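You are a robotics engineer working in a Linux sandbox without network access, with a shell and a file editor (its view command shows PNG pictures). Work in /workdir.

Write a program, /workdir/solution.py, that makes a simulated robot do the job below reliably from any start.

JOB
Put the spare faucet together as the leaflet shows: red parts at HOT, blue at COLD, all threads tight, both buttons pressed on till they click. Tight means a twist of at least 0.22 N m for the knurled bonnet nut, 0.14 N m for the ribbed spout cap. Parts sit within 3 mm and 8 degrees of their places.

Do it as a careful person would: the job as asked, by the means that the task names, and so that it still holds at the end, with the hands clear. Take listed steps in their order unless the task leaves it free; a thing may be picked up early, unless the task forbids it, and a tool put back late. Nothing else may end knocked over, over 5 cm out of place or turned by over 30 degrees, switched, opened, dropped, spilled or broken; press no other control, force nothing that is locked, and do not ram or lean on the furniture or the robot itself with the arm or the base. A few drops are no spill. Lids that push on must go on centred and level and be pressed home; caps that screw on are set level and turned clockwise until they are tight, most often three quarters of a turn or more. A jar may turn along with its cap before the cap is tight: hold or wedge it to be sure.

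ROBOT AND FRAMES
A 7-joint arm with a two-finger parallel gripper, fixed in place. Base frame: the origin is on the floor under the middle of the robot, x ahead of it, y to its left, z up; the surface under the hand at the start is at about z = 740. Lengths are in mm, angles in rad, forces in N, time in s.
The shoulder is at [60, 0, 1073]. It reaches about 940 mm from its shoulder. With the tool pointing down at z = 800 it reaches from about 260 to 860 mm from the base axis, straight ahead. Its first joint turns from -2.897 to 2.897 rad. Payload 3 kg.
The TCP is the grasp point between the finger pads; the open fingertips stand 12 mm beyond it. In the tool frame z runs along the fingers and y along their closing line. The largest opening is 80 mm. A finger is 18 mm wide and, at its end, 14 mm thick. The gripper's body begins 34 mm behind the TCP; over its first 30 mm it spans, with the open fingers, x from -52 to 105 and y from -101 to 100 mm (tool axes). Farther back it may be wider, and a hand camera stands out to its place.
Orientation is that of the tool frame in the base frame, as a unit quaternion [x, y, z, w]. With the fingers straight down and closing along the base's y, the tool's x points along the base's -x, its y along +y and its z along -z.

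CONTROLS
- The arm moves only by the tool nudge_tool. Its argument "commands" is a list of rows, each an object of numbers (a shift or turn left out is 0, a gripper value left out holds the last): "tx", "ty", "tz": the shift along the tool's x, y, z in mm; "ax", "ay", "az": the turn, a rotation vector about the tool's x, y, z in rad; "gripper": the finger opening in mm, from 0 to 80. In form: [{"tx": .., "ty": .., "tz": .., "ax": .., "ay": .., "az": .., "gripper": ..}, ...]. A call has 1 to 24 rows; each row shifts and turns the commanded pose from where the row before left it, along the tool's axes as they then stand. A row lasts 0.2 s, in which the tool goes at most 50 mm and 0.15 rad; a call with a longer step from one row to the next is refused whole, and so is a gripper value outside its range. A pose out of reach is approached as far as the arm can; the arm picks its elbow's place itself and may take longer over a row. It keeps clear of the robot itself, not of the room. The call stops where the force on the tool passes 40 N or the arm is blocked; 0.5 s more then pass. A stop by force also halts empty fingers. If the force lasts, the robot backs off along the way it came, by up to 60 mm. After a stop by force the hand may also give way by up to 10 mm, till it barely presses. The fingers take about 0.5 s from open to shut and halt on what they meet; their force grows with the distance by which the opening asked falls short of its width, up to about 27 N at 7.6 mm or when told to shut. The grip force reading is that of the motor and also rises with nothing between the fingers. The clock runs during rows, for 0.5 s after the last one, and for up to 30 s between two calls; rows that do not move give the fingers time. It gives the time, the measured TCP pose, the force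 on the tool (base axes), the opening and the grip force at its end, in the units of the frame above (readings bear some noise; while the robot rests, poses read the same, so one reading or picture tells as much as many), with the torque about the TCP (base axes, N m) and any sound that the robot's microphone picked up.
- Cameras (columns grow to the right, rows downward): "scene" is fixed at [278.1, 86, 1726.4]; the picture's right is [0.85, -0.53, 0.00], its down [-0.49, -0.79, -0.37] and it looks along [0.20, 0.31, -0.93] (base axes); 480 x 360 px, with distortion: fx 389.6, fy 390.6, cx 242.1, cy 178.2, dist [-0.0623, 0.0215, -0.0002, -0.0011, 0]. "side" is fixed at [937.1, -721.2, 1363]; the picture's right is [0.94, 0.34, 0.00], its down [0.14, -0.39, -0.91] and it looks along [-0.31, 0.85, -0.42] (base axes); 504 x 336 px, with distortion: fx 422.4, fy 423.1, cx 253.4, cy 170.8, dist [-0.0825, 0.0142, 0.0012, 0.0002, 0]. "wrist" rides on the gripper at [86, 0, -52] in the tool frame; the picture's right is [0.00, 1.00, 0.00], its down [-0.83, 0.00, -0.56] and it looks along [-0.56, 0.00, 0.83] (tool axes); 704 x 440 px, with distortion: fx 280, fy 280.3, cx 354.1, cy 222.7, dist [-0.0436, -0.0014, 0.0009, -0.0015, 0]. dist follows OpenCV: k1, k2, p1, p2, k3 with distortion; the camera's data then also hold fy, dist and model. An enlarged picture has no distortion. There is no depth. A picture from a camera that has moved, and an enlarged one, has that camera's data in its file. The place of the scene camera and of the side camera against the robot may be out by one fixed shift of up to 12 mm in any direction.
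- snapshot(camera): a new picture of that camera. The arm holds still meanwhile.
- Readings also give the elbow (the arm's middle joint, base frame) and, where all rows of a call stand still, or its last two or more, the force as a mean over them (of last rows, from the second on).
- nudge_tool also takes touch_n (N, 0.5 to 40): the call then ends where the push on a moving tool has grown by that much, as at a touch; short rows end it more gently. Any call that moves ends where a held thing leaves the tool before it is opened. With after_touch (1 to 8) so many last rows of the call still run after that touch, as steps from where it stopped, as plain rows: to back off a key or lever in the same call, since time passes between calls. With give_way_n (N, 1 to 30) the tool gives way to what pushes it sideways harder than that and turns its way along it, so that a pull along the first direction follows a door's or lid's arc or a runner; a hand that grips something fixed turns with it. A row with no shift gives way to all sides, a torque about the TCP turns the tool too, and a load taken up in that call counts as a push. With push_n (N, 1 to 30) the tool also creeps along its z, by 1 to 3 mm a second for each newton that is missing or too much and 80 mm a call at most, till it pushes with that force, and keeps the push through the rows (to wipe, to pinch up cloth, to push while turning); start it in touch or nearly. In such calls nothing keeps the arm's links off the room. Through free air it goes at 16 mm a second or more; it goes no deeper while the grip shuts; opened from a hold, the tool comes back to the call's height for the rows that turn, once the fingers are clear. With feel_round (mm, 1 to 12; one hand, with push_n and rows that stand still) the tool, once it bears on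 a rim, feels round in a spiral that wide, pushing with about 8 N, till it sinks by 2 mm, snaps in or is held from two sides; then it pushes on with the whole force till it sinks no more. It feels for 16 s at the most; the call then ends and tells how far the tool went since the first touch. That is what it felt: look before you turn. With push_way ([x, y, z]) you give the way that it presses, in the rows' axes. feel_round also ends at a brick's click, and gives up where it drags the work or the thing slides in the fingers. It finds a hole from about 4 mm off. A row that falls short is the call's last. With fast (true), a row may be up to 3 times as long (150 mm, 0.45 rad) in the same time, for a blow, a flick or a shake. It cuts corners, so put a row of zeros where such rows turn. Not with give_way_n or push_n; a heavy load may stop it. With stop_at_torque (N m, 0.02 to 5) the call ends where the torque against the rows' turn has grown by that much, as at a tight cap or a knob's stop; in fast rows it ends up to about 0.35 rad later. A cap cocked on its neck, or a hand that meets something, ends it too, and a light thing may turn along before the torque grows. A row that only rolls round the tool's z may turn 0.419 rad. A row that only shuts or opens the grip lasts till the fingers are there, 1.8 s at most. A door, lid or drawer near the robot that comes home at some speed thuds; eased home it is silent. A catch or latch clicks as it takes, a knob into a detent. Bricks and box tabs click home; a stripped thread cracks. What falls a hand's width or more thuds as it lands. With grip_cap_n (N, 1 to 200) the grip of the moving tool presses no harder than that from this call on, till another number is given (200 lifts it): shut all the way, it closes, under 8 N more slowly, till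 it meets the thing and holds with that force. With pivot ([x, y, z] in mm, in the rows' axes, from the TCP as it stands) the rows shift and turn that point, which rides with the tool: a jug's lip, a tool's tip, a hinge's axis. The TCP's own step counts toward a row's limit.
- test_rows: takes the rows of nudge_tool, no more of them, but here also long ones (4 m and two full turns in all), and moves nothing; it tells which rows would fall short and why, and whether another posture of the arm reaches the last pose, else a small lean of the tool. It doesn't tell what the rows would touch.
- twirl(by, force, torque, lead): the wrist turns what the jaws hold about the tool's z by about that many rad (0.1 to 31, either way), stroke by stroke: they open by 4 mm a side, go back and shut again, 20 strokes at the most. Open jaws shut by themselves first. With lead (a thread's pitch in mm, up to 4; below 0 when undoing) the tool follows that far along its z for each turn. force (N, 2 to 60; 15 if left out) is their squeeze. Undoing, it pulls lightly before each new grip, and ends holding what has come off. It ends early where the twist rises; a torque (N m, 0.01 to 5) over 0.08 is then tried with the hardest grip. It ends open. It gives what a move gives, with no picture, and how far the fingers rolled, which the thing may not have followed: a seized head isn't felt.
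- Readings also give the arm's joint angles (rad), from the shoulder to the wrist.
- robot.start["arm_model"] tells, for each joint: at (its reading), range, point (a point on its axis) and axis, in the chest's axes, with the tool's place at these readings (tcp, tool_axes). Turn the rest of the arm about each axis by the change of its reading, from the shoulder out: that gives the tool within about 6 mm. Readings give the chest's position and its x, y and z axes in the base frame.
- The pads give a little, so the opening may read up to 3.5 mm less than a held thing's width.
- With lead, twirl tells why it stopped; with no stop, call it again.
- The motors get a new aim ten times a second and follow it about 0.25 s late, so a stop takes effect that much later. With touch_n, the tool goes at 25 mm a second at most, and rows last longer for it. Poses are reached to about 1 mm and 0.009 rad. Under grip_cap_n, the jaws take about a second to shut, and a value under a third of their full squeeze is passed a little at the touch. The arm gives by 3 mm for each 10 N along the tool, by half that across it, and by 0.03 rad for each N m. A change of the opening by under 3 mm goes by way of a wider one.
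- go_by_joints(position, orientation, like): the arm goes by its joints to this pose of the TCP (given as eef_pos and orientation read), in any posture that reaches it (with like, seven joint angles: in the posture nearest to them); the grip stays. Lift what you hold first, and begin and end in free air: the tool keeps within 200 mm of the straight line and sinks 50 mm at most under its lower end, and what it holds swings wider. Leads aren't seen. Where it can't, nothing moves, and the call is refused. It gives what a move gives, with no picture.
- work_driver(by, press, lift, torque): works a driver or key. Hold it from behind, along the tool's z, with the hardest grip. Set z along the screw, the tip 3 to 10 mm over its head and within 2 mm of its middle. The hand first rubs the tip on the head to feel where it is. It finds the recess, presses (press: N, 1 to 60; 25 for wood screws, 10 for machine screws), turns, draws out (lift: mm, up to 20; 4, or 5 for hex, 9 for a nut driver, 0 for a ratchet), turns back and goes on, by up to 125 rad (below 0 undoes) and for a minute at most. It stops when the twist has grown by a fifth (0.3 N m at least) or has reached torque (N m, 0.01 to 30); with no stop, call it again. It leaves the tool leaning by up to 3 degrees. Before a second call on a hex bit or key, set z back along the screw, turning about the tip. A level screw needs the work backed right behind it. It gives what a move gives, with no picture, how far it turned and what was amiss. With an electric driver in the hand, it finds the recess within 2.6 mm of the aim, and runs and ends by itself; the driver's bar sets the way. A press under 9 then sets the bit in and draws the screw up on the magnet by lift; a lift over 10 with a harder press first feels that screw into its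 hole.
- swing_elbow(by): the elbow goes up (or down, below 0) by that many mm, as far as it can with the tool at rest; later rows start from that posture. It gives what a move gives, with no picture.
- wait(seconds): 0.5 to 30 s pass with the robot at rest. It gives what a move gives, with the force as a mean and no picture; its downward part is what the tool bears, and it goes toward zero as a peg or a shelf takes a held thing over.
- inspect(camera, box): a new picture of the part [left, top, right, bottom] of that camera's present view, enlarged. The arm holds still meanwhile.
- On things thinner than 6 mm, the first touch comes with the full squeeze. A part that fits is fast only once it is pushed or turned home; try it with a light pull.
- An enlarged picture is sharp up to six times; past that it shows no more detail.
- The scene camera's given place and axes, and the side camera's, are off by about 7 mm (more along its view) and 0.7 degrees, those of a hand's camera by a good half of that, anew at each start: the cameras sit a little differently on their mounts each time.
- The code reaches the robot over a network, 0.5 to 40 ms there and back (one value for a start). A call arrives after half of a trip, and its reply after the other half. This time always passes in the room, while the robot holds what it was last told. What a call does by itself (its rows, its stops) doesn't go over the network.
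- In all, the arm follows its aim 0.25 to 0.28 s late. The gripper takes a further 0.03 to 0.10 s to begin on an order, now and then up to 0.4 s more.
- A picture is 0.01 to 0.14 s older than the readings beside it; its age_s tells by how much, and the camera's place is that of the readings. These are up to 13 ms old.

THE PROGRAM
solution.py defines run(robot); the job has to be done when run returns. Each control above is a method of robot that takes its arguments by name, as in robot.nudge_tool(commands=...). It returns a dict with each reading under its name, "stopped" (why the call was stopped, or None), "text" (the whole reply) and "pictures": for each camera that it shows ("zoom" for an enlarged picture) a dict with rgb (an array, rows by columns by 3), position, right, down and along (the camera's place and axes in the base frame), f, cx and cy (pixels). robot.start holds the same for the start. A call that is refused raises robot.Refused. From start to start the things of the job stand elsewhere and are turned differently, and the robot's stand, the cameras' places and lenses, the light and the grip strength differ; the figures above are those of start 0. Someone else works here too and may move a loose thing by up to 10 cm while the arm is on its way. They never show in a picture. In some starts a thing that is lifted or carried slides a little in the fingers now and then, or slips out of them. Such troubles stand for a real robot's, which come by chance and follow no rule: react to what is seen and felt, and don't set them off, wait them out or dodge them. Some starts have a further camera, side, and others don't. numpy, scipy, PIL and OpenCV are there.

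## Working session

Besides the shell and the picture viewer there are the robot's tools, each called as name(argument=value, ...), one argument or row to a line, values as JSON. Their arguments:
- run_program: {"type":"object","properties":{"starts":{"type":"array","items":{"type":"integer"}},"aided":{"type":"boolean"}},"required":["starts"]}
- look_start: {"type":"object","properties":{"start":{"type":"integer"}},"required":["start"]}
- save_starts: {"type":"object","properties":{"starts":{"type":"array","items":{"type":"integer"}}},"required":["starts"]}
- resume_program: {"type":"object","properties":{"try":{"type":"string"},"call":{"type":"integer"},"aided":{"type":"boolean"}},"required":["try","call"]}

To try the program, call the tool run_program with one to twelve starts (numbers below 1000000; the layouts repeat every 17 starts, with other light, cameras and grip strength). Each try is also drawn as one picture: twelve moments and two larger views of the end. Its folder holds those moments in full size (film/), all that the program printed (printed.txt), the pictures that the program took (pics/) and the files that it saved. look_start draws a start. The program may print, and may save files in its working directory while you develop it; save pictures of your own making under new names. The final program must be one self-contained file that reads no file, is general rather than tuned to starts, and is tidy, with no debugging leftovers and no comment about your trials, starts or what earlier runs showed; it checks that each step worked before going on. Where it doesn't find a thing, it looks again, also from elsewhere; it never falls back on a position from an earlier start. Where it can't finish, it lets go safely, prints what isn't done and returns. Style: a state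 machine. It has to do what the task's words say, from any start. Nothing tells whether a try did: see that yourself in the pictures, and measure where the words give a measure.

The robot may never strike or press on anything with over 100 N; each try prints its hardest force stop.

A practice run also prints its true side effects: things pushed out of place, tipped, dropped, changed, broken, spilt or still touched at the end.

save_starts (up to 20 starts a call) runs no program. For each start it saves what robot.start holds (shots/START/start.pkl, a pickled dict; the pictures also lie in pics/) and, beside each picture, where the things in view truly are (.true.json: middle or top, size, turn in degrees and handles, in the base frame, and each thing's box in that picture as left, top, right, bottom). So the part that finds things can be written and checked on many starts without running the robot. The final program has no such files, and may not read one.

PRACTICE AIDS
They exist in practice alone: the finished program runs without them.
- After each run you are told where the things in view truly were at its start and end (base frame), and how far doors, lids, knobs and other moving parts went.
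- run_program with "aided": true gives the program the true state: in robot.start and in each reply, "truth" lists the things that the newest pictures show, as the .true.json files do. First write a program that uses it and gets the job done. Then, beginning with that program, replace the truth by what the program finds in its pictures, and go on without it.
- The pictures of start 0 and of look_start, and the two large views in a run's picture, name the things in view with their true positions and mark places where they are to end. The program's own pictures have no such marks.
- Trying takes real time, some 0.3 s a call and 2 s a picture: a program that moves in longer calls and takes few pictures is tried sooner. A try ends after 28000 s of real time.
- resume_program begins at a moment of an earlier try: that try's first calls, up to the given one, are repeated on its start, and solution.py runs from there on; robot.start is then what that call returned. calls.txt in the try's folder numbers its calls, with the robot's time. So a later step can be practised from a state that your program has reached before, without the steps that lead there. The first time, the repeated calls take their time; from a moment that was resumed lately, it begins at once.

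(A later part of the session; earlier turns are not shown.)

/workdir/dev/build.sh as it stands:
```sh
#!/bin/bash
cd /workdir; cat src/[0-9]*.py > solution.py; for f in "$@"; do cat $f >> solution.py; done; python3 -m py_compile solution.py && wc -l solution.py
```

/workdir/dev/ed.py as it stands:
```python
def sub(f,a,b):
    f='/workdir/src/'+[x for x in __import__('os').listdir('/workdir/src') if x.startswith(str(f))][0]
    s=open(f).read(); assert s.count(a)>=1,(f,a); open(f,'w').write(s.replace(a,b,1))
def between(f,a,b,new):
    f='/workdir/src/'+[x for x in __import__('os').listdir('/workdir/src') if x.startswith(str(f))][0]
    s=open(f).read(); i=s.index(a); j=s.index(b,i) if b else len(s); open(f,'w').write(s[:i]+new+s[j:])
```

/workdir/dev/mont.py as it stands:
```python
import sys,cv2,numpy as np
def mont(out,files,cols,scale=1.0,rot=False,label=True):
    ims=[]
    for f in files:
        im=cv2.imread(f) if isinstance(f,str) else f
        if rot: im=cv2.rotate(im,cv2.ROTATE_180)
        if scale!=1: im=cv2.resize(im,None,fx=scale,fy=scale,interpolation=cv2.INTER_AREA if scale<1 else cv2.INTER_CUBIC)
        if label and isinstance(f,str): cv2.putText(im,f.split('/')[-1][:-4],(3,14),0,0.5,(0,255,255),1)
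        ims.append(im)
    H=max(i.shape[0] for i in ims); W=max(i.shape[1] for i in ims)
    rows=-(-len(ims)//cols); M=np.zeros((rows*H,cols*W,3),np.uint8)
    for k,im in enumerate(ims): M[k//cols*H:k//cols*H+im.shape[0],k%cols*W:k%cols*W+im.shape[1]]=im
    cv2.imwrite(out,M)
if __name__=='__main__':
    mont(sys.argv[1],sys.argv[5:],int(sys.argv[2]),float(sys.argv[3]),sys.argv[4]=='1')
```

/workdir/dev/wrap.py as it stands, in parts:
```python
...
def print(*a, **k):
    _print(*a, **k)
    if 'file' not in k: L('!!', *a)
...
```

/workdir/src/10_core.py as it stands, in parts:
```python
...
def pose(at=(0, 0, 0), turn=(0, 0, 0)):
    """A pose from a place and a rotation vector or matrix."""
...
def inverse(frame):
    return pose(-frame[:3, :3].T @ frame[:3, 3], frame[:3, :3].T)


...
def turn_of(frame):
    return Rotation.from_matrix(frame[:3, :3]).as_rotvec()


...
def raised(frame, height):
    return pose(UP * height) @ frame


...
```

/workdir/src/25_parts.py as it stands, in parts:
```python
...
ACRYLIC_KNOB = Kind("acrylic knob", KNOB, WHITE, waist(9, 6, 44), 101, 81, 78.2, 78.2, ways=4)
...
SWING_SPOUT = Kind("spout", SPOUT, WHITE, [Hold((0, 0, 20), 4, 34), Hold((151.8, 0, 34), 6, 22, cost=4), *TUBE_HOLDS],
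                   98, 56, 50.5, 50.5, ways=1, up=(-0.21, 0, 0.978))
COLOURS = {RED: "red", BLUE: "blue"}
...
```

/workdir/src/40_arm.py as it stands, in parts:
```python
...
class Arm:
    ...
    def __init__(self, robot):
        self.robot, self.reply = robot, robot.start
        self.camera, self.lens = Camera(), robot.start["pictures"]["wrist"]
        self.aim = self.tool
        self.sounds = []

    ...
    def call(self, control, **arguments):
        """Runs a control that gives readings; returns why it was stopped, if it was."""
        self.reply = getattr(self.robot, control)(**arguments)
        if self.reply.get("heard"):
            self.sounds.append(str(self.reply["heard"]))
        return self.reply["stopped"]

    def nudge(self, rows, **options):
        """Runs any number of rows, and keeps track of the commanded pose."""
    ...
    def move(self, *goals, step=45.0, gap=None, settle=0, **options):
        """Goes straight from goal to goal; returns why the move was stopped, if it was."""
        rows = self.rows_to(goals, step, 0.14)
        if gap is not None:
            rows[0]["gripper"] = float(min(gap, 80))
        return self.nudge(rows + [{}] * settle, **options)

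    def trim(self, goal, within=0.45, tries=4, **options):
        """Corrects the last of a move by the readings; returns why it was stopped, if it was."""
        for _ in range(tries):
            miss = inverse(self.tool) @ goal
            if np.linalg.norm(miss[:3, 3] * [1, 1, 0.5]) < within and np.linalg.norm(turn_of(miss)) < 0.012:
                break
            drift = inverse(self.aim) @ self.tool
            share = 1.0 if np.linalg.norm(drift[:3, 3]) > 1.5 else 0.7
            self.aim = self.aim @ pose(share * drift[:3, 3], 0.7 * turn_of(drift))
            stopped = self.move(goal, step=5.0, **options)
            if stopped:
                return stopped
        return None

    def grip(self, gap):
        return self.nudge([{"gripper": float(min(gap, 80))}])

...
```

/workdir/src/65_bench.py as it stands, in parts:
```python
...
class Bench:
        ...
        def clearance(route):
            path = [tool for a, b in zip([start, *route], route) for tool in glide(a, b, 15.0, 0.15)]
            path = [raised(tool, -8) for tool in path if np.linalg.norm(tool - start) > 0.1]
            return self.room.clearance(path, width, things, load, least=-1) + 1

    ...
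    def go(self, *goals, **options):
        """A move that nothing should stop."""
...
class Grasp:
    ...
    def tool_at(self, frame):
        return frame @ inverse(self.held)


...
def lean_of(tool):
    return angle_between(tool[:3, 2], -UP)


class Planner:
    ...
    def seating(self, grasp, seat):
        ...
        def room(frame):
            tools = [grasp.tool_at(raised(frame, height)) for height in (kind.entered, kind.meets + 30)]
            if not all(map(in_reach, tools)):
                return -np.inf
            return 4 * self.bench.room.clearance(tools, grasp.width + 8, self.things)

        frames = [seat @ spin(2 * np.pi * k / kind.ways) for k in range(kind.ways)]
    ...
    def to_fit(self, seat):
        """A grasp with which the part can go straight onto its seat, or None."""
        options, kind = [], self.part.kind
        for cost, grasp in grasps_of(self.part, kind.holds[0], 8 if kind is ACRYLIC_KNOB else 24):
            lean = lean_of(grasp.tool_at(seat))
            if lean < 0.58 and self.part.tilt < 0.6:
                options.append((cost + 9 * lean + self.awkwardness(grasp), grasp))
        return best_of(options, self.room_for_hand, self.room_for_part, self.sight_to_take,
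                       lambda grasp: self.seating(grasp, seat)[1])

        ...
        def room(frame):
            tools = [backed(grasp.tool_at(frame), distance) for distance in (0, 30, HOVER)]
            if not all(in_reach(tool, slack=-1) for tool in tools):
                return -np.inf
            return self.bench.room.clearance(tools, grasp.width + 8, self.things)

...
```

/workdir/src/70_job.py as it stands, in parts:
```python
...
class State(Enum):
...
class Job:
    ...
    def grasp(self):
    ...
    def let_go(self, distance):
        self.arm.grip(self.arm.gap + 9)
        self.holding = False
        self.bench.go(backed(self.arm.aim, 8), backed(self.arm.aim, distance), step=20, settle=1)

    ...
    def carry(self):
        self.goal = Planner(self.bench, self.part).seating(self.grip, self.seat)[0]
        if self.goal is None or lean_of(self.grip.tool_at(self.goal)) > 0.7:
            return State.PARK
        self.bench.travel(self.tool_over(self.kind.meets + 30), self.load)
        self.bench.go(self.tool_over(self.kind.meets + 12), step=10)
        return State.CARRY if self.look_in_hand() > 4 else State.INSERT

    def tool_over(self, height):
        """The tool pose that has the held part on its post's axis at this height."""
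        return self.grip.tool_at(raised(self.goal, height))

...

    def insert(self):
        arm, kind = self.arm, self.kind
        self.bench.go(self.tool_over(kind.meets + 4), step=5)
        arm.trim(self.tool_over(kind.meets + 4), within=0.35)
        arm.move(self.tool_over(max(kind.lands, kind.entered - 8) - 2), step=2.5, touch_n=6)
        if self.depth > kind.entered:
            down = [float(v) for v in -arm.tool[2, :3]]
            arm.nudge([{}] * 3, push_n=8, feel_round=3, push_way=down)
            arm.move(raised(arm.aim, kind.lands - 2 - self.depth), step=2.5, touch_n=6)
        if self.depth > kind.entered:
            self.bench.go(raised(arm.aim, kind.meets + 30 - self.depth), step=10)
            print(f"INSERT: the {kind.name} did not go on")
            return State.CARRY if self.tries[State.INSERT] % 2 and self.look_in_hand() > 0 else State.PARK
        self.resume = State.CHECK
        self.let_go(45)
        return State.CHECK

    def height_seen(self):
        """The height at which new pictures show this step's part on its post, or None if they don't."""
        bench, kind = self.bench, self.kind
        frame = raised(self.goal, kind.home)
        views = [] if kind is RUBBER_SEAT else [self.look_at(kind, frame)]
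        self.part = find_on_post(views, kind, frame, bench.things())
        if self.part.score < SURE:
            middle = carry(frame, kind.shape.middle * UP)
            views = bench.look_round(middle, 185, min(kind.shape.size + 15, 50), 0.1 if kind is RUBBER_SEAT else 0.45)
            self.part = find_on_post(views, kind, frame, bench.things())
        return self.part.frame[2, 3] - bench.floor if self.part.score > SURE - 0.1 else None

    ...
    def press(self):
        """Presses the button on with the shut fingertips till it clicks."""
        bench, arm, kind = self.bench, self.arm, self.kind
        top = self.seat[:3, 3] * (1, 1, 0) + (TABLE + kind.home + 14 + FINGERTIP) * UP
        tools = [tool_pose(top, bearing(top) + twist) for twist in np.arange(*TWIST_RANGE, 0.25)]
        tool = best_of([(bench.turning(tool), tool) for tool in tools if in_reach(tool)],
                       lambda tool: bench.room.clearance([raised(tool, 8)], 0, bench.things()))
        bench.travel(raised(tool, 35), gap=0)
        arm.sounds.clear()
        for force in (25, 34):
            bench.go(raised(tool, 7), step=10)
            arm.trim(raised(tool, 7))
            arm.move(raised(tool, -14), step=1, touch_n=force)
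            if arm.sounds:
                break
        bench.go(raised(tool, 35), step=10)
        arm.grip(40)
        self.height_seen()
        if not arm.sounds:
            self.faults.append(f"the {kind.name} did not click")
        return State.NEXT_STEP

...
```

```bash
cd /workdir && grep -v "^  pic\|stock" runs/018_start0/log.txt | cut -c1-150 | sed 's/ yaw.*//' | head -120
```

```text
EXP
    t1020 n3  p[612.5, 254.5, 929.9] e[2.01 0.02 1.2 ] j3 -0.6
    t1021 n1  p[612.5, 254.5, 929.6] e[2.01 0.02 0.9 ] j3 -0.6
    t1022 n1  p[612.5, 254.5, 929.6] e[2.01 0.02 0.9 ] j3 -0.6
    t1023 n1  p[612.5, 254.5, 929.6] e[2.01 0.02 0.9 ] j3 -0.6
    t1023 n1  p[612.5, 254.5, 929.6] e[2.01 0.02 0.9 ] j3 -0.6
    t1024 n1  p[611.5, 255.1, 929.5] e[1.01 0.62 1.1 ] j3 -0.6
    t1025 n1  p[611.3, 254.5, 929.0] e[0.81 0.02 0.9 ] j3 -0.6
    t1026 n1  p[610.6, 255.2, 928.1] e[0.11 0.72 0.3 ] j3 -0.6
    t1026 n1  p[610.7, 255.2, 928.2] e[0.2  0.72 0.7 ] j3 -0.6
    t1027 n1  p[610.8, 253.6, 927.9] e[ 0.3  -0.87  0.7 ] j3 -0.6
    t1028 n1  p[610.8, 253.7, 928.0] e[ 0.3  -0.77  1.1 ] j3 -0.6
    t1029 n1  p[610.8, 253.7, 927.9] e[ 0.3  -0.77  1.3 ] j3 -0.6
    t1029 n1  p[610.8, 253.9, 926.8] e[ 0.29 -0.57  0.5 ] j3 -0.6
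    t1030 n1  p[610.1, 254.3, 922.7] e[-0.43 -0.15  0.4 ] j3 -0.6
    t1031 n1  p[610.1, 254.3, 918.8] e[-0.46 -0.14  0.5 ] j3 -0.6
    t1032 n1  p[610.4, 254.0, 915.1] e[-0.19 -0.42  0.8 ] j3 -0.6
    t1032 n1  p[610.5, 253.9, 911.4] e[-0.12 -0.51  1.1 ] j3 -0.6
    t1033 n1  p[610.9, 254.1, 906.7] e[ 0.26 -0.29  0.4 ] j3 -0.6
    t1034 n1  p[611.1, 253.9, 902.1] e[ 0.43 -0.47 -0.2 ] j3 -0.6
    t1034 n1  p[611.0, 253.9, 898.1] e[ 0.3  -0.46 -0.2 ] j3 -0.6
    t1035 n1  p[610.7, 253.8, 895.0] e[-0.03 -0.54  0.7 ] j3 -0.6
    t1036 n2 {'touch_n': 6} p[610.7, 253.8, 898.4] e[ 0.   -0.56  0.1 ] j3 -0.6
    t1037 n2 {'touch_n': 6} p[610.9, 253.5, 902.6] e[ 0.23 -0.87  0.3 ] j3 -0.6
    t1038 n2 {'touch_n': 6} p[611.5, 254.4, 907.7] e[0.86 0.01 1.4 ] j3 -0.6
    t1039 n2 {'touch_n': 6} p[610.2, 254.6, 910.7] e[-0.42  0.19  0.4 ] j3 -0.6
    t1040 n2 {'touch_n': 6} p[609.6, 253.7, 915.1] e[-0.99 -0.72  0.8 ] j3 -0.6
    t1041 n2 {'touch_n': 6} p[610.1, 254.3, 919.0] e[-0.46 -0.14  0.7 ] j3 -0.6
    t1042 n2 {'touch_n': 6} p[609.7, 254.2, 922.3] e[-0.83 -0.25  0.  ] j3 -0.6
    t1043 n2 {'touch_n': 6} p[609.6, 254.2, 927.4] e[-0.91 -0.27  1.1 ] j3 -0.6
    t1043 n1  p[610.5, 253.5, 927.5] e[-0.25 -0.54  1.2 ] j3 -0.6
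    t1044 n1  p[609.8, 252.9, 927.3] e[-1.2  -0.7   0.99] j3 -0.6
    t1045 n1  p[609.9, 252.9, 927.3] e[-1.35 -0.27  0.99] j3 -0.6
    t1046 n1  p[611.5, 253.1, 927.3] e[-0.    0.36  0.99] j3 -0.6
    t1046 n1  p[611.4, 253.1, 927.3] e[-0.35  0.8   0.98] j3 -0.6
    t1047 n1  p[612.0, 252.5, 926.3] e[-0.    0.63 -0.02] j3 -0.6
    t1048 n1  p[612.0, 252.2, 927.3] e[-0.    0.33  0.98] j3 -0.6
    t1049 n1  p[612.0, 252.1, 927.3] e[-0.    0.23  0.98] j3 -0.6
    t1050 n1  p[612.0, 252.2, 927.3] e[-0.    0.33  0.98] j3 -0.6
CHOOSE spout call756
LOCATE spout call756
    t1053 n9  p[467.8, 223.4, 930.3] e[-0.57 -0.13  0.48] j3 -0.5
    t1054 n0 {'by': 300} p[467.9, 223.4, 930.3] e[-0.47 -0.13  0.48] j3 -0.5
    t1057 n16  p[447.0, 211.7, 929.5] e[ 0.34  0.02 -0.32] j3 -0.4
    t1061 n16  p[442.4, 235.7, 929.8] e[-0.06 -0.35 -0.02] j3 -0.3
  again spout [ 0.18 -0.09 -0.03] 0.90
  => part spout [530.06 239.92 743.26]
PLAN spout call763
  => held [-0.55 -0.   23.99] [ 0.03 -0.   -1.  ] 48 
APPROACH spout call763
    t1065 n8  p[511.5, 238.3, 834.9] e[-0.28 -1.06 -0.56] j3 -0.2
    t1066 n4  p[519.7, 238.5, 792.6] e[-0.35 -1.11  0.19] j3 -0.2
  again spout [ 0.48 -0.11  0.  ] 0.98
GRASP spout call766
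    t1067 n1  p[520.2, 239.3, 792.3] e[ 0.24 -0.31 -0.36] j3 -0.2
    t1069 n6 {'touch_n': 5} p[526.3, 239.5, 766.6] e[ 1.31 -0.27  0.15] j3 -0.2
    t1070 n1  p[524.8, 239.7, 766.9] e[-0.19 -0.07  0.45] j3 -0.2
    t1071 n1  p[524.7, 240.2, 767.1] e[-0.29  0.43  0.65] j3 -0.2
    t1072 n4  p[510.4, 238.3, 833.9] e[-1.38 -1.06 -1.3 ] j3 -0.2
  => held [-1.08 -0.27 24.22] [ 0.03  0.   -1.  ] 48 
CARRY spout call772
    t1074 n7  p[607.6, 255.6, 892.0] e[-2.02  0.29 -0.5 ] j3 -0.2
    t1075 n2  p[608.7, 255.1, 874.4] e[-0.92 -0.21 -0.1 ] j3 -0.2
  inhand [0. 0. 0.] [0. 0. 0.] 0.94 -> 0.94
  => held [-1.08 -0.27 24.22] [ 0.03  0.   -1.  ] 48 
INSERT spout call775
    t1076 n2  p[608.8, 255.3, 866.2] e[-0.82 -0.01 -0.3 ] j3 -0.2
    t1077 n1  p[609.2, 255.0, 867.0] e[-0.42 -0.31  0.5 ] j3 -0.2
    t1078 n1  p[608.7, 255.6, 866.7] e[-0.92  0.29  0.2 ] j3 -0.2
    t1079 n1  p[610.0, 256.0, 866.4] e[ 0.38  0.69 -0.1 ] j3 -0.2
    t1079 n1  p[609.4, 255.0, 867.1] e[-0.22 -0.31  0.6 ] j3 -0.2
    t1082 n22 {'touch_n': 6} p[609.9, 255.6, 846.4] e[ 0.28  0.29 33.4 ] j3 -0.2
    t1088 n3 {'push_n': 8, 'feel_round': 3} p[609.4, 254.7, 817.6] e[ -0.5  -0.9 -28.8] j3 -0.2
    t1089 n2 {'touch_n': 6} p[609.7, 254.7, 817.4] e[ 0.3 -0.   4.4] j3 -0.2
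    t1090 n1  p[609.6, 254.7, 817.4] e[-0.1  0.   0. ] j3 -0.2
    t1091 n4  p[610.9, 255.2, 862.5] e[0.34 0.94 0.11] j3 -0.2
CHECK spout call785
!! CHECK: the spout sits too high
  => part spout [609.88 254.92 793.02]
RETAKE spout call786
    t1093 n2  p[612.1, 255.6, 886.6] e[ 0.35  1.02 -0.36] j3 -0.2
    t1094 n1  p[611.7, 254.6, 886.8] e[-0.04  0.01  0.2 ] j3 -0.2
    t1097 n14 {'touch_n': 5} p[609.4, 254.4, 817.2] e[-0.21 -0.78  0.21] j3 -0.2
    t1098 n1  p[609.1, 255.8, 817.2] e[-0.51  0.62  0.21] j3 -0.2
    t1098 n1  p[609.7, 254.9, 817.0] e[ 0.09 -0.28  0.01] j3 -0.1
    t1099 n1  p[609.7, 255.0, 817.0] e[ 0.09 -0.18  0.01] j3 -0.1
    t1103 n16  p[610.1, 253.9, 891.8] e[ 0.48 -1.41 -0.7 ] j3 -0.2
CARRY spout call793
    t1104 n2  p[610.1, 253.9, 891.5] e[ 0.48 -1.41 -1.  ] j3 -0.2
    t1105 n2  p[610.4, 253.9, 874.1] e[ 0.78 -1.41 -0.4 ] j3 -0.2
  inhand [-0.72  0.13 -0.78] [-0.   -0.05 -0.01] 0.73 -> 0.96
  => held [-1.8  -0.14 23.44] [ 0.08 -0.   -1.  ] 48 
CARRY spout call796
    t1106 n2  p[611.3, 253.9, 891.8] e[ 1.35 -1.31  0.03] j3 -0.2
    t1107 n2  p[611.6, 253.8, 872.9] e[ 1.65 -1.41 -0.87] j3 -0.2
  inhand [0. 0. 0.] [0. 0. 0.] 0.96 -> 0.96
  => held [-1.8  -0.14 23.44] [ 0.08 -0.   -1.  ] 48 
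INSERT spout call799
    t1108 n2  p[611.3, 254.4, 864.3] e[ 1.35 -0.81 -1.47] j3 -0.1
    t1109 n1  p[609.2, 255.6, 866.6] e[-0.75  0.39  0.83] j3 -0.2
    t1110 n1  p[610.0, 255.0, 865.9] e[ 0.05 -0.21  0.13] j3 -0.2
    t1115 n22 {'touch_n': 6} p[610.3, 254.8, 816.6] e[ 0.35 -0.41  4.33] j3 -0.1
    t1116 n1  p[610.3, 254.8, 816.6] e[0. 0. 0.] j3 -0.1
    t1117 n4  p[615.0, 252.9, 861.2] e[ 1.23 -1.39 -0.26] j3 -0.1
CHECK spout call805
!! CHECK: the spout sits too high
  => part spout [609.94 254.92 792.97]
RETAKE spout call806
    t1119 n2  p[615.6, 252.3, 885.5] e[ 0.26 -1.8  -0.49] j3 -0.1
    t1119 n1  p[615.5, 254.7, 885.6] e[0.2  0.6  0.05] j3 -0.2
    t1123 n14 {'touch_n': 5} p[608.9, 256.8, 815.3] e[-1.1   1.72 -0.9 ] j3 -0.1
    t1124 n1  p[610.1, 254.6, 816.3] e[ 0.1  -0.48  0.1 ] j3 -0.1
    t1124 n1  p[610.1, 254.6, 816.2] e[ 0.1  -0.48 -0.  ] j3 -0.1
    t1125 n1  p[610.5, 255.7, 816.3] e[0.5  0.62 0.1 ] j3 -0.1
    t1126 n1  p[610.0, 254.8, 816.8] e[ 0.   -0.28  0.6 ] j3 -0.1
    t1127 n1  p[610.1, 254.9, 816.7] e[ 0.1  -0.18  0.5 ] j3 -0.1
    t1131 n16  p[609.3, 254.9, 892.8] e[-0.65 -0.31  1.03] j3 -0.1
CARRY spout call815
    t1132 n2  p[609.3, 255.0, 892.6] e[-0.65 -0.21  0.83] j3 -0.1
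    t1133 n2  p[609.3, 254.5, 875.0] e[-0.65 -0.71  1.23] j3 -0.1
```

```bash
cd /workdir && cat > /tmp/e.py <<'EOF'
exec(open('/workdir/dev/ed.py').read())
sub(25,'98, 56, 50.5, 50.5, ways=1','98, 58, 53, 53, ways=1')
between(40,'    def trim(self','    def grip(','''    def trim(self, goal, within=0.6):
        """Corrects the last of a move by the readings; returns why it was stopped, if it was."""
        for _ in range(3):
            miss = inverse(self.tool) @ goal
            if np.linalg.norm(miss[:3, 3] * [1, 1, 0.5]) < within and np.linalg.norm(turn_of(miss)) < 0.014:
                break
            drift = inverse(self.aim) @ self.tool
            share = 0.8 if np.linalg.norm(drift[:3, 3]) > 1.5 else 0.5
            self.aim = self.aim @ pose(share * drift[:3, 3], 0.5 * turn_of(drift))
            stopped = self.move(goal, step=5.0)
            if stopped:
                return stopped
        return None

''')
sub(40,'''        if self.reply.get("heard"):
            self.sounds.append(str(self.reply["heard"]))
''','''        self.clicked |= any(sound in str(self.reply.get("heard")) for sound in ("snap", "click"))
''')
sub(40,'self.sounds = []','self.clicked = False')
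sub(65,'''            return 4 * self.bench.room.clearance(tools, grasp.width + 8, self.things)
''','''            return 4 * min(self.bench.room.clearance(tools, grasp.width + wider, self.things) for wider in (0, 8))
''')
sub(65,'if lean < 0.58 and','if lean < 0.3 and')
sub(70,'lean_of(self.grip.tool_at(self.goal)) > 0.7','lean_of(self.grip.tool_at(self.goal)) > 0.45')
between(70,'    def insert(self)','    def height_seen','''    def insert(self):
        """Lowers the part onto its post; where it bears on a rim, feels round for the way in."""
        arm, kind, held = self.arm, self.kind, self.grip.held
        arm.clicked = False
        self.bench.go(self.tool_over(kind.meets + 4), step=5)
        arm.trim(self.tool_over(kind.meets + 4), within=0.5)
        arm.move(self.tool_over(max(kind.lands, kind.entered - 8) - 2), step=2.5, touch_n=6)
        down = (-held[:3, 2]).tolist()
        if self.depth > kind.entered and arm.gap > 2:
            arm.nudge([{}] * 3, push_n=8, feel_round=3, push_way=down)
        if self.depth > kind.entered and arm.gap > 2 and kind is ACRYLIC_KNOB:
            rows = [dict(zip(("ax", "ay", "az"), (turn * held[:3, 2]).tolist())) for turn in [-0.07] * 3 + [0.07] * 21]
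            arm.nudge(rows, push_n=5, push_way=down, pivot=held[:3, 3].tolist(), stop_at_torque=0.1)
        if self.depth > kind.entered:
            arm.move(raised(arm.aim, kind.lands - 2 - self.depth), step=2.5, touch_n=6)
        if self.depth > kind.entered and arm.gap > 2:
            self.bench.go(raised(arm.aim, kind.meets + 30 - self.depth), step=10)
            print(f"INSERT: the {kind.name} did not go on")
            return State.CARRY if self.tries[State.INSERT] % 2 else State.PARK
        self.resume = State.CHECK
        self.let_go(45)
        return State.CHECK

''')
sub(70,'''        arm.sounds.clear()
''','')
sub(70,'if arm.sounds:','if arm.clicked:')
sub(70,'if not arm.sounds:','if not arm.clicked:')
EOF
python3 /tmp/e.py; cat dev/lib.py; dev/build.sh dev/wrap.py
```

```text
import sys,pickle,glob,json,time,os
for _f in sorted(glob.glob('/workdir/src/[0-9]*.py')): exec(compile(open(_f).read(),_f,'exec'))
sys.path.insert(0,'/workdir/dev')
from mont import mont
np.set_printoptions(precision=2,suppress=True,linewidth=200)
PAL=np.array([[90,160,90],[255,255,255],[0,0,0],[0,0,255],[255,60,0],[0,200,255],[60,100,150],[200,0,200],[60,60,60]],np.uint8)
def truth_of(i):
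    T={}
    for c in ('scene','wrist','side'):
        for t in json.load(open(f'/workdir/shots/{i%17}/pics/000_{c}.true.json'))['things']: T[(t['name'],tuple(t['centre']))]=t
    return list(T.values())
def draw(view,things,im=None,col=(0,0,255),k=1):
    im=view.rgb[...,::-1].copy() if im is None else im
    for shape,frame in things:
        for u in view.outline(shape,frame,gap=1.2)[1]: cv2.circle(im,tuple(np.round(((u+.5)*k-.5)).astype(int)),0 if view.scale(frame[:3,3])*k<3 else 1,col,-1)
    return im
class _A(Arm):
    def __init__(s,d,cam): s.d=d; s.camera=cam
    tool=property(lambda s:s.d['tool']); gap=property(lambda s:s.d['gap'])
def load(run,ns=None,cam=None):
    fs=sorted(glob.glob(f'/workdir/runs/{run}/v[0-9]*.pkl'))
    if cam is None:
        cam=Camera(); d=pickle.load(open(fs[-1],'rb')); cam.error=d['error']; cam.cast=d['cast']
    out=[]
    for k,f in enumerate(fs,1):
        if ns is not None and k not in ns: continue
        d=pickle.load(open(f,'rb')); d['picture']['rgb']=cv2.imdecode(d['picture']['png'],1)
        v=_A(d,cam).view_of(d['picture']); v.d=d; v.number=k; out.append(v)
    return out
def bgr(v): return v.rgb[...,::-1].copy()
import re
def body_of(run):
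    t=open(f'/workdir/runs/{run}/printed.txt').read()
    m=re.search(r'cal \d+ \[(.*?)\] (\S+)',t); return pose([float(x) for x in m[1].split()])@spin(float(m[2]))
RUNS={int(r.split('start')[1]):r.split('/')[-1] for r in sorted(glob.glob('/workdir/runs/01[23]_*')) if 'cal ' in open(r+'/printed.txt').read()}
def split(vs):
    return [v for v in vs if v.focal<800 and v.number!=2],[v for v in vs if v.focal>=800 and v.number>2]
def split(i,vs):
    if RUNS[i].startswith('012'): return vs[:1]+vs[10:],vs[2:10]
    return vs[:1]+vs[2:-9],vs[-9:]
_x=np.load('/workdir/dev/fix_mix.npy'); CAM0=Camera(); CAM0.error=pose(_x[:3],_x[3:6]/100)
def old(f):
    p=pickle.load(open(f'/workdir/runs/{f}.pkl','rb')); v=View(p,CAM0)
    v.tool=pose(p['tcp'],(v.told@inverse(CAMERA_MOUNT))[:3,:3]); v.told=v.tool@CAMERA_MOUNT; return v
KN={'rubber seat':RUBBER_SEAT,'red cartridge':CARTRIDGES[RED],'blue cartridge':CARTRIDGES[BLUE],'knurled bonnet nut':BONNET_NUT,'chrome bell':CHROME_BELL,'acrylic knob':ACRYLIC_KNOB,'red button':BUTTONS[RED],'blue button':BUTTONS[BLUE],'brass diverter':BRASS_DIVERTER,'nylon ring':NYLON_RING,'ribbed spout cap':SPOUT_CAP}
def crop(v,c,n=100,k=2,things=(),label='',tints=False):
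    im=PAL[v.tints] if tints else bgr(v); u=v.project(c)
    im=cv2.warpAffine(im,np.array([[k,0,k*(n/2-u[0])],[0,k,k*(n/2-u[1])]]),(int(n*k),int(n*k)),flags=cv2.INTER_NEAREST if tints else cv2.INTER_CUBIC)
    for s,f in things:
        for p in v.outline(s,f)[1]: cv2.circle(im,tuple(np.round((p-u+n/2)*k).astype(int)),0 if k*v.scale(c)<4 else 1,(0,0,255),-1)
    cv2.putText(im,label,(2,12),0,.45,(0,255,255)); return im
2236 solution.py
```

run_program(
  starts=[1,2,3,4,5,6,7,8,9,11,12,13],
  aided=true,
)

```text
start 1: the simulator could not run this start; take another

start 2: the simulator could not run this start; take another

start 3: the program ran to its end; ended at 844 s after 490 calls; force stops 0; side effects: none; picture: runs/019_start3/film.png
truly, at the start (base frame, mm): rubber seat middle [573.0, -27.0, 745.0], turned -180.0 degrees; red cartridge middle [297.0, -313.0, 763.0], turned 169.0 degrees; chrome bell middle [690.0, -213.0, 757.0], turned 34.0 degrees; acrylic knob middle [777.0, -123.0, 751.0], turned 65.0 degrees; rubber seat middle [315.0, -401.0, 745.0], turned -48.0 degrees; blue cartridge middle [596.0, 130.0, 763.0], turned 172.0 degrees; chrome bell middle [488.0, -417.0, 757.0], turned 114.0 degrees; acrylic knob middle [351.0, -212.0, 751.0], turned 34.0 degrees; brass diverter middle [751.0, -17.0, 755.0], turned -139.0 degrees; nylon ring middle [484.0, -164.0, 744.0], turned 18.0 degrees; swing spout middle [458.0, 28.0, 761.0], turned 111.0 degrees; knurled bonnet nut middle [330.0, -93.0, 747.0], turned -105.0 degrees; red button middle [715.0, -48.0, 747.0], turned 42.0 degrees; knurled bonnet nut middle [508.0, -77.0, 747.0], turned -133.0 degrees; blue button middle [433.0, -246.0, 747.0], turned -45.0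 degrees; ribbed spout cap middle [617.0, -70.0, 751.0], turned -29.0 degrees
truly, at the end (base frame, mm): rubber seat middle [504.0, -288.0, 789.0], turned 155.0 degrees; red cartridge middle [648.0, -144.0, 817.0], turned -76.0 degrees; chrome bell middle [648.0, -144.0, 801.0], turned 34.0 degrees; acrylic knob middle [777.0, -123.0, 751.0], turned 65.0 degrees; rubber seat middle [648.0, -144.0, 789.0], turned 39.0 degrees; blue cartridge middle [504.0, -288.0, 817.0], turned 133.0 degrees; chrome bell middle [505.0, -287.0, 801.0], turned 129.0 degrees; acrylic knob middle [648.0, -144.0, 829.0], turned 104.0 degrees; brass diverter middle [751.0, -17.0, 755.0], turned -139.0 degrees; nylon ring middle [484.0, -164.0, 744.0], turned 18.0 degrees; swing spout middle [458.0, 28.0, 761.0], turned 111.0 degrees; knurled bonnet nut middle [648.0, -144.0, 806.0], turned -102.0 degrees; red button middle [715.0, -48.0, 747.0], turned 42.0 degrees; knurled bonnet nut middle [504.0, -288.0, 806.0], turned -175.0 degrees; blue button middle [433.0, -246.0, 747.0], turned -45.0 degrees; ribbed spout cap middle [617.0, -70.0, 751.0], turned -29.0 degrees
CHECK: the rubber seat sits too high
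RETAKE: the fingers did not close on the rubber seat
CHECK: the rubber seat sits too high
RETAKE: the fingers did not close on the rubber seat
CHECK: the rubber seat sits too high
RETAKE: the fingers did not close on the rubber seat
INSERT: the acrylic knob did not go on
CARRY: there is no clear way for the hand
PARK: there is no clear way for the hand
PARK: there is no clear way for the hand
PARK: there is no clear way for the hand
PARK: there is no clear way for the hand
PARK: there is no clear way for the hand
PARK: there is no clear way for the hand
PARK: there is no clear way for the hand
PARK: there is no clear way for the hand
WITHDRAW: there is no clear way for the hand
Not done: acrylic knob on the HOT post; acrylic knob on the COLD post; red button on the HOT post; blue button on the COLD post; diverter on the middle post; nylon ring on the middle post; spout on the middle post; spout cap on the middle post
real 1593s cpu 108s pics 125

start 4: the program did not end by itself; ended at 102 s after 61 calls; force stops 0; side effects: none; picture: runs/019_start4/film.png
truly, at the start (base frame, mm): rubber seat middle [372.0, 33.0, 745.0], turned 28.0 degrees; red cartridge middle [552.0, -222.0, 763.0], turned -31.0 degrees; chrome bell middle [732.0, 72.0, 757.0], turned -52.0 degrees; acrylic knob middle [690.0, 337.0, 751.0], turned 18.0 degrees; rubber seat middle [522.0, 88.0, 745.0], turned -157.0 degrees; blue cartridge middle [388.0, 111.0, 763.0], turned -12.0 degrees; chrome bell middle [711.0, -77.0, 757.0], turned -58.0 degrees; acrylic knob middle [550.0, -75.0, 751.0], turned -43.0 degrees; brass diverter middle [571.0, 102.0, 755.0], turned -86.0 degrees; nylon ring middle [616.0, -147.0, 744.0], turned -48.0 degrees; swing spout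 middle [499.0, 272.0, 761.0], turned 103.0 degrees; knurled bonnet nut middle [385.0, 363.0, 747.0], turned -23.0 degrees; red button middle [473.0, 346.0, 747.0], turned -132.0 degrees; knurled bonnet nut middle [365.0, -37.0, 747.0], turned -137.0 degrees; blue button middle [411.0, -129.0, 747.0], turned 48.0 degrees; ribbed spout cap middle [546.0, 37.0, 751.0], turned -5.0 degrees
truly, at the end (base frame, mm): rubber seat middle [372.0, 33.0, 745.0], turned 28.0 degrees; red cartridge middle [552.0, -222.0, 763.0], turned -31.0 degrees; chrome bell middle [732.0, 72.0, 757.0], turned -52.0 degrees; acrylic knob middle [690.0, 337.0, 751.0], turned 18.0 degrees; rubber seat middle [522.0, 88.0, 745.0], turned -157.0 degrees; blue cartridge middle [388.0, 111.0, 763.0], turned -12.0 degrees; chrome bell middle [711.0, -77.0, 757.0], turned -58.0 degrees; acrylic knob middle [550.0, -75.0, 751.0], turned -43.0 degrees; brass diverter middle [571.0, 102.0, 755.0], turned -86.0 degrees; nylon ring middle [616.0, -147.0, 744.0], turned -48.0 degrees; swing spout middle [499.0, 272.0, 761.0], turned 103.0 degrees; knurled bonnet nut middle [385.0, 363.0, 747.0], turned -23.0 degrees; red button middle [473.0, 346.0, 747.0], turned -132.0 degrees; knurled bonnet nut middle [365.0, -37.0, 747.0], turned -137.0 degrees; blue button middle [411.0, -129.0, 747.0], turned 48.0 degrees; ribbed spout cap middle [546.0, 37.0, 751.0], turned -5.0 degrees

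start 5: the simulator could not run this start; take another

start 6: the program ran to its end; ended at 1047 s after 480 calls; force stops 0; side effects: none; picture: runs/019_start6/film.png
truly, at the start (base frame, mm): rubber seat middle [434.0, -522.0, 745.0], turned -133.0 degrees; red cartridge middle [262.0, -560.0, 763.0], turned -160.0 degrees; chrome bell middle [509.0, -701.0, 757.0], turned -17.0 degrees; acrylic knob middle [367.0, -394.0, 751.0], turned 89.0 degrees; rubber seat middle [29.0, -530.0, 745.0], turned 74.0 degrees; blue cartridge middle [492.0, -400.0, 763.0], turned 0.0 degrees; chrome bell middle [227.0, -740.0, 757.0], turned -84.0 degrees; acrylic knob middle [5.0, -612.0, 751.0], turned -17.0 degrees; brass diverter middle [180.0, -520.0, 755.0], turned -65.0 degrees; nylon ring middle [74.0, -388.0, 744.0], turned 165.0 degrees; swing spout middle [389.0, -598.0, 761.0], turned -110.0 degrees; knurled bonnet nut middle [529.0, -604.0, 747.0], turned -168.0 degrees; red button middle [540.0, -443.0, 747.0], turned -8.0 degrees; knurled bonnet nut middle [228.0, -397.0, 747.0], turned 123.0 degrees; blue button middle [16.0, -763.0, 747.0], turned -76.0 degrees; ribbed spout cap middle [451.0, -458.0, 751.0], turned -124.0 degrees
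truly, at the end (base frame, mm): rubber seat middle [357.0, -660.0, 789.0], turned -150.0 degrees; red cartridge middle [356.0, -660.0, 817.0], turned 178.0 degrees; chrome bell middle [509.0, -701.0, 757.0], turned -17.0 degrees; acrylic knob middle [367.0, -394.0, 751.0], turned 89.0 degrees; rubber seat middle [153.0, -660.0, 789.0], turned 88.0 degrees; blue cartridge middle [153.0, -660.0, 818.0], turned -1.0 degrees; chrome bell middle [227.0, -740.0, 757.0], turned -84.0 degrees; acrylic knob middle [5.0, -612.0, 751.0], turned -17.0 degrees; brass diverter middle [180.0, -520.0, 755.0], turned -65.0 degrees; nylon ring middle [74.0, -388.0, 744.0], turned 165.0 degrees; swing spout middle [389.0, -598.0, 761.0], turned -110.0 degrees; knurled bonnet nut middle [529.0, -604.0, 747.0], turned -168.0 degrees; red button middle [540.0, -443.0, 747.0], turned -8.0 degrees; knurled bonnet nut middle [357.0, -660.0, 806.0], turned 113.0 degrees; blue button middle [16.0, -763.0, 747.0], turned -76.0 degrees; ribbed spout cap middle [451.0, -458.0, 751.0], turned -124.0 degrees
Not done: bonnet nut on the COLD post; chrome bell on the HOT post; chrome bell on the COLD post; acrylic knob on the HOT post; acrylic knob on the COLD post; red button on the HOT post; blue button on the COLD post; diverter on the middle post; nylon ring on the middle post; spout on the middle post; spout cap on the middle post
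real 1734s cpu 286s pics 163

start 7: the program ran to its end; ended at 1139 s after 643 calls; force stops 0; side effects: none; picture: runs/019_start7/film.png
truly, at the start (base frame, mm): rubber seat middle [177.0, 699.0, 745.0], turned -62.0 degrees; red cartridge middle [206.0, 380.0, 763.0], turned 58.0 degrees; chrome bell middle [139.0, 782.0, 757.0], turned -128.0 degrees; acrylic knob middle [253.0, 573.0, 751.0], turned -49.0 degrees; rubber seat middle [418.0, 439.0, 745.0], turned 52.0 degrees; blue cartridge middle [-19.0, 630.0, 763.0], turned 35.0 degrees; chrome bell middle [500.0, 411.0, 757.0], turned 28.0 degrees; acrylic knob middle [548.0, 518.0, 751.0], turned 177.0 degrees; brass diverter middle [335.0, 473.0, 755.0], turned -93.0 degrees; nylon ring middle [55.0, 592.0, 744.0], turned 163.0 degrees; swing spout middle [234.0, 493.0, 783.0], turned 47.0 degrees; knurled bonnet nut middle [137.0, 474.0, 747.0], turned -125.0 degrees; red button middle [115.0, 555.0, 747.0], turned -136.0 degrees; knurled bonnet nut middle [497.0, 575.0, 747.0], turned 88.0 degrees; blue button middle [371.0, 405.0, 747.0], turned -124.0 degrees; ribbed spout cap middle [460.0, 635.0, 751.0], turned 65.0 degrees
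truly, at the end (base frame, mm): rubber seat middle [250.0, 754.0, 789.0], turned -64.0 degrees; red cartridge middle [250.0, 754.0, 817.0], turned 31.0 degrees; chrome bell middle [394.0, 610.0, 801.0], turned -158.0 degrees; acrylic knob middle [393.0, 611.0, 829.0], turned -41.0 degrees; rubber seat middle [394.0, 611.0, 789.0], turned 68.0 degrees; blue cartridge middle [393.0, 611.0, 817.0], turned -46.0 degrees; chrome bell middle [250.0, 754.0, 801.0], turned 59.0 degrees; acrylic knob middle [250.0, 754.0, 829.0], turned -153.0 degrees; brass diverter middle [322.0, 682.0, 823.0], turned -74.0 degrees; nylon ring middle [322.0, 682.0, 789.0], turned 118.0 degrees; swing spout middle [269.0, 631.0, 824.0], turned -45.0 degrees; knurled bonnet nut middle [250.0, 754.0, 806.0], turned -138.0 degrees; red button middle [250.0, 754.0, 842.0], turned -151.0 degrees; knurled bonnet nut middle [394.0, 611.0, 806.0], turned 93.0 degrees; blue button middle [393.0, 611.0, 841.0], turned -109.0 degrees; ribbed spout cap middle [322.0, 682.0, 836.0], turned 80.0 degrees
The faucet is put together.
real 1912s cpu 130s pics 162

start 8: the program ran to its end; ended at 1219 s after 699 calls; force stops 0; side effects: none; picture: runs/019_start8/film.png
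truly, at the start (base frame, mm): rubber seat middle [422.0, 410.0, 745.0], turned -90.0 degrees; red cartridge middle [543.0, 41.0, 763.0], turned -104.0 degrees; chrome bell middle [778.0, 234.0, 757.0], turned 174.0 degrees; acrylic knob middle [593.0, 305.0, 751.0], turned 62.0 degrees; rubber seat middle [591.0, 385.0, 745.0], turned -105.0 degrees; blue cartridge middle [798.0, 374.0, 763.0], turned -27.0 degrees; chrome bell middle [608.0, 19.0, 757.0], turned -55.0 degrees; acrylic knob middle [521.0, 98.0, 751.0], turned -101.0 degrees; brass diverter middle [596.0, 244.0, 755.0], turned 49.0 degrees; nylon ring middle [415.0, 473.0, 744.0], turned 37.0 degrees; swing spout middle [432.0, 302.0, 761.0], turned 166.0 degrees; knurled bonnet nut middle [599.0, 456.0, 747.0], turned 82.0 degrees; red button middle [545.0, 405.0, 747.0], turned 8.0 degrees; knurled bonnet nut middle [795.0, 168.0, 747.0], turned -116.0 degrees; blue button middle [421.0, 59.0, 747.0], turned -3.0 degrees; ribbed spout cap middle [797.0, 297.0, 751.0], turned 83.0 degrees
truly, at the end (base frame, mm): rubber seat middle [710.0, 154.0, 789.0], turned -118.0 degrees; red cartridge middle [710.0, 357.0, 817.0], turned -89.0 degrees; chrome bell middle [710.0, 356.0, 801.0], turned -171.0 degrees; acrylic knob middle [710.0, 154.0, 829.0], turned 7.0 degrees; rubber seat middle [710.0, 357.0, 789.0], turned -105.0 degrees; chrome bell middle [711.0, 154.0, 801.0], turned -41.0 degrees; acrylic knob middle [709.0, 357.0, 829.0], turned -86.0 degrees; brass diverter middle [710.0, 255.0, 823.0], turned 52.0 degrees; nylon ring middle [710.0, 255.0, 789.0], turned -8.0 degrees; swing spout middle [636.0, 255.0, 824.0], turned -90.0 degrees; knurled bonnet nut middle [710.0, 357.0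, 806.0], turned 55.0 degrees; red button middle [710.0, 357.0, 842.0], turned -8.0 degrees; knurled bonnet nut middle [710.0, 153.0, 806.0], turned -125.0 degrees; blue button middle [710.0, 154.0, 842.0], turned -3.0 degrees; ribbed spout cap middle [710.0, 255.0, 836.0], turned 83.0 degrees; wooden spout rest middle [510.0, 254.0, 760.0], turned 0.0 degrees
SURVEY: a move fell short (out of reach)
The faucet is put together.
real 1985s cpu 143s pics 175

start 9: the program ran to its end; ended at 1555 s after 849 calls; force stops 0; side effects: none; picture: runs/019_start9/film.png
truly, at the start (base frame, mm): rubber seat middle [371.0, 284.0, 745.0], turned 98.0 degrees; red cartridge middle [523.0, -1.0, 763.0], turned 118.0 degrees; chrome bell middle [529.0, 426.0, 757.0], turned 86.0 degrees; acrylic knob middle [487.0, 333.0, 751.0], turned 116.0 degrees; rubber seat middle [670.0, 123.0, 745.0], turned 44.0 degrees; blue cartridge middle [695.0, 422.0, 763.0], turned 103.0 degrees; chrome bell middle [668.0, -140.0, 757.0], turned 96.0 degrees; acrylic knob middle [714.0, -66.0, 751.0], turned -20.0 degrees; brass diverter middle [522.0, 188.0, 755.0], turned -152.0 degrees; nylon ring middle [351.0, 150.0, 744.0], turned -153.0 degrees; swing spout middle [328.0, 215.0, 762.0], turned -16.0 degrees; knurled bonnet nut middle [705.0, 180.0, 747.0], turned -65.0 degrees; red button middle [345.0, 387.0, 747.0], turned 168.0 degrees; knurled bonnet nut middle [708.0, 38.0, 747.0], turned 93.0 degrees; blue button middle [413.0, -96.0, 747.0], turned -106.0 degrees; ribbed spout cap middle [430.0, -17.0, 751.0], turned 172.0 degrees
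truly, at the end (base frame, mm): rubber seat middle [610.0, 54.0, 789.0], turned 75.0 degrees; red cartridge middle [610.0, 257.0, 817.0], turned 180.0 degrees; chrome bell middle [610.0, 257.0, 801.0], turned 56.0 degrees; acrylic knob middle [610.0, 54.0, 829.0], turned 83.0 degrees; rubber seat middle [610.0, 257.0, 789.0], turned 60.0 degrees; blue cartridge middle [610.0, 54.0, 817.0], turned 88.0 degrees; chrome bell middle [611.0, 53.0, 801.0], turned 111.0 degrees; acrylic knob middle [610.0, 257.0, 829.0], turned 2.0 degrees; brass diverter middle [610.0, 155.0, 823.0], turned -152.0 degrees; nylon ring middle [610.0, 156.0, 789.0], turned -169.0 degrees; swing spout middle [536.0, 155.0, 824.0], turned -90.0 degrees; knurled bonnet nut middle [610.0, 54.0, 806.0], turned -91.0 degrees; red button middle [610.0, 257.0, 841.0], turned 138.0 degrees; knurled bonnet nut middle [610.0, 257.0, 806.0], turned 98.0 degrees; blue button middle [610.0, 54.0, 842.0], turned -86.0 degrees; ribbed spout cap middle [610.0, 155.0, 836.0], turned -172.0 degrees
CARRY: a move fell short (stopped in row 1: the held thing left the tool; the commanded pose is now the measured one)
GRASP: a move fell short (stopped in row 4: the held thing left the tool; the commanded pose is now the measured one)
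The faucet is put together.
real 2258s cpu 293s pics 234

start 11: the program ran to its end; ended at 1490 s after 830 calls; force stops 0; side effects: none; picture: runs/019_start11/film.png
truly, at the start (base frame, mm): rubber seat middle [71.0, 617.0, 745.0], turned -55.0 degrees; red cartridge middle [243.0, 364.0, 763.0], turned 149.0 degrees; chrome bell middle [313.0, 826.0, 757.0], turned 31.0 degrees; acrylic knob middle [214.0, 780.0, 751.0], turned -176.0 degrees; rubber seat middle [604.0, 381.0, 745.0], turned 26.0 degrees; blue cartridge middle [46.0, 572.0, 763.0], turned 75.0 degrees; chrome bell middle [424.0, 215.0, 757.0], turned -67.0 degrees; acrylic knob middle [525.0, 457.0, 751.0], turned 4.0 degrees; brass diverter middle [427.0, 409.0, 755.0], turned -85.0 degrees; nylon ring middle [171.0, 457.0, 744.0], turned -140.0 degrees; swing spout middle [168.0, 595.0, 754.0], turned -157.0 degrees; knurled bonnet nut middle [451.0, 694.0, 747.0], turned 106.0 degrees; red button middle [98.0, 651.0, 747.0], turned 103.0 degrees; knurled bonnet nut middle [309.0, 408.0, 747.0], turned -93.0 degrees; blue button middle [639.0, 449.0, 747.0], turned 137.0 degrees; ribbed spout cap middle [505.0, 345.0, 751.0], turned 142.0 degrees
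truly, at the end (base frame, mm): red cartridge middle [321.0, 683.0, 817.0], turned 135.0 degrees; chrome bell middle [465.0, 539.0, 801.0], turned 2.0 degrees; acrylic knob middle [465.0, 540.0, 829.0], turned 130.0 degrees; rubber seat middle [321.0, 683.0, 789.0], turned 49.0 degrees; blue cartridge middle [464.0, 540.0, 817.0], turned 41.0 degrees; chrome bell middle [321.0, 683.0, 801.0], turned -22.0 degrees; acrylic knob middle [320.0, 683.0, 829.0], turned 45.0 degrees; brass diverter middle [393.0, 611.0, 823.0], turned -71.0 degrees; nylon ring middle [392.0, 612.0, 789.0], turned -154.0 degrees; swing spout middle [340.0, 560.0, 824.0], turned -45.0 degrees; knurled bonnet nut middle [321.0, 683.0, 806.0], turned 107.0 degrees; red button middle [321.0, 683.0, 841.0], turned 89.0 degrees; knurled bonnet nut middle [464.0, 540.0, 806.0], turned -123.0 degrees; blue button middle [464.0, 540.0, 841.0], turned 152.0 degrees; ribbed spout cap middle [392.0, 612.0, 836.0], turned 172.0 degrees; wooden spout rest middle [268.0, 539.0, 760.0], turned 46.0 degrees
CHECK: the rubber seat sits too high
RETAKE: the fingers did not close on the rubber seat
PARK: there is no clear way for the hand
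GRASP: the fingers met something beside the spout
The faucet is put together.
real 2158s cpu 205s pics 213

start 12: the simulator could not run this start; take another

start 13: the simulator could not run this start; take another
```

```bash
cd /workdir; free -m; cat /sys/fs/cgroup/memory.max /sys/fs/cgroup/memory.peak 2>/dev/null; df -h /workdir | tail -1; du -sh runs; ls -d runs/019*; tail -n 8 runs/019_start4/log.txt | cut -c1-200; cat runs/019_start4/printed.txt; tail -n 3 runs/019_start4/calls.txt | cut -c1-200
```

```text
               total        used        free      shared  buff/cache   available
Mem:            3984         355        3279          13         579        3629
Swap:              0           0           0
/dev/vda        252G  3.5G   78G   5% /
2.0G	runs
runs/019_start1
runs/019_start11
runs/019_start12
runs/019_start13
runs/019_start2
runs/019_start3
runs/019_start4
runs/019_start5
runs/019_start6
runs/019_start7
runs/019_start8
runs/019_start9
LOCATE rubber seat call57
    t99 n8  p[386.0, 0.3, 834.6] e[ 1.3  -1.66  0.64] j3 -0.4 yaw-1.20 lean0.17 F[0.2, 0.2, 0.3] Mz0.01 g80.1/0.0  
  pic 29 by look_round
    t102 n14  p[390.3, 40.4, 838.0] e[-0.27 -0.17  0.07] j3 -0.3 yaw0.40 lean0.03 F[-0.4, -0.5, -1.0] Mz-0.02 g80.1/0.2  
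  pic 30 by look_round
  again rubber seat [-0.1  -0.19  0.  ] 0.89
  => part rubber seat [372.43  32.66 740.61] yaw0.0 tilt0.0 h0.0 score 0.89 TRUE d[ 0.43 -0.34  0.61] {'size': [17.0, 17.0, 10.0], 'yaw': 28.0, 'tilt': 0, 'foot_top_z': [740.0, 750.0]}
PLAN rubber seat call61
59 98.9 s inspect
60 102.4 s nudge_tool
61 102.4 s inspect
```

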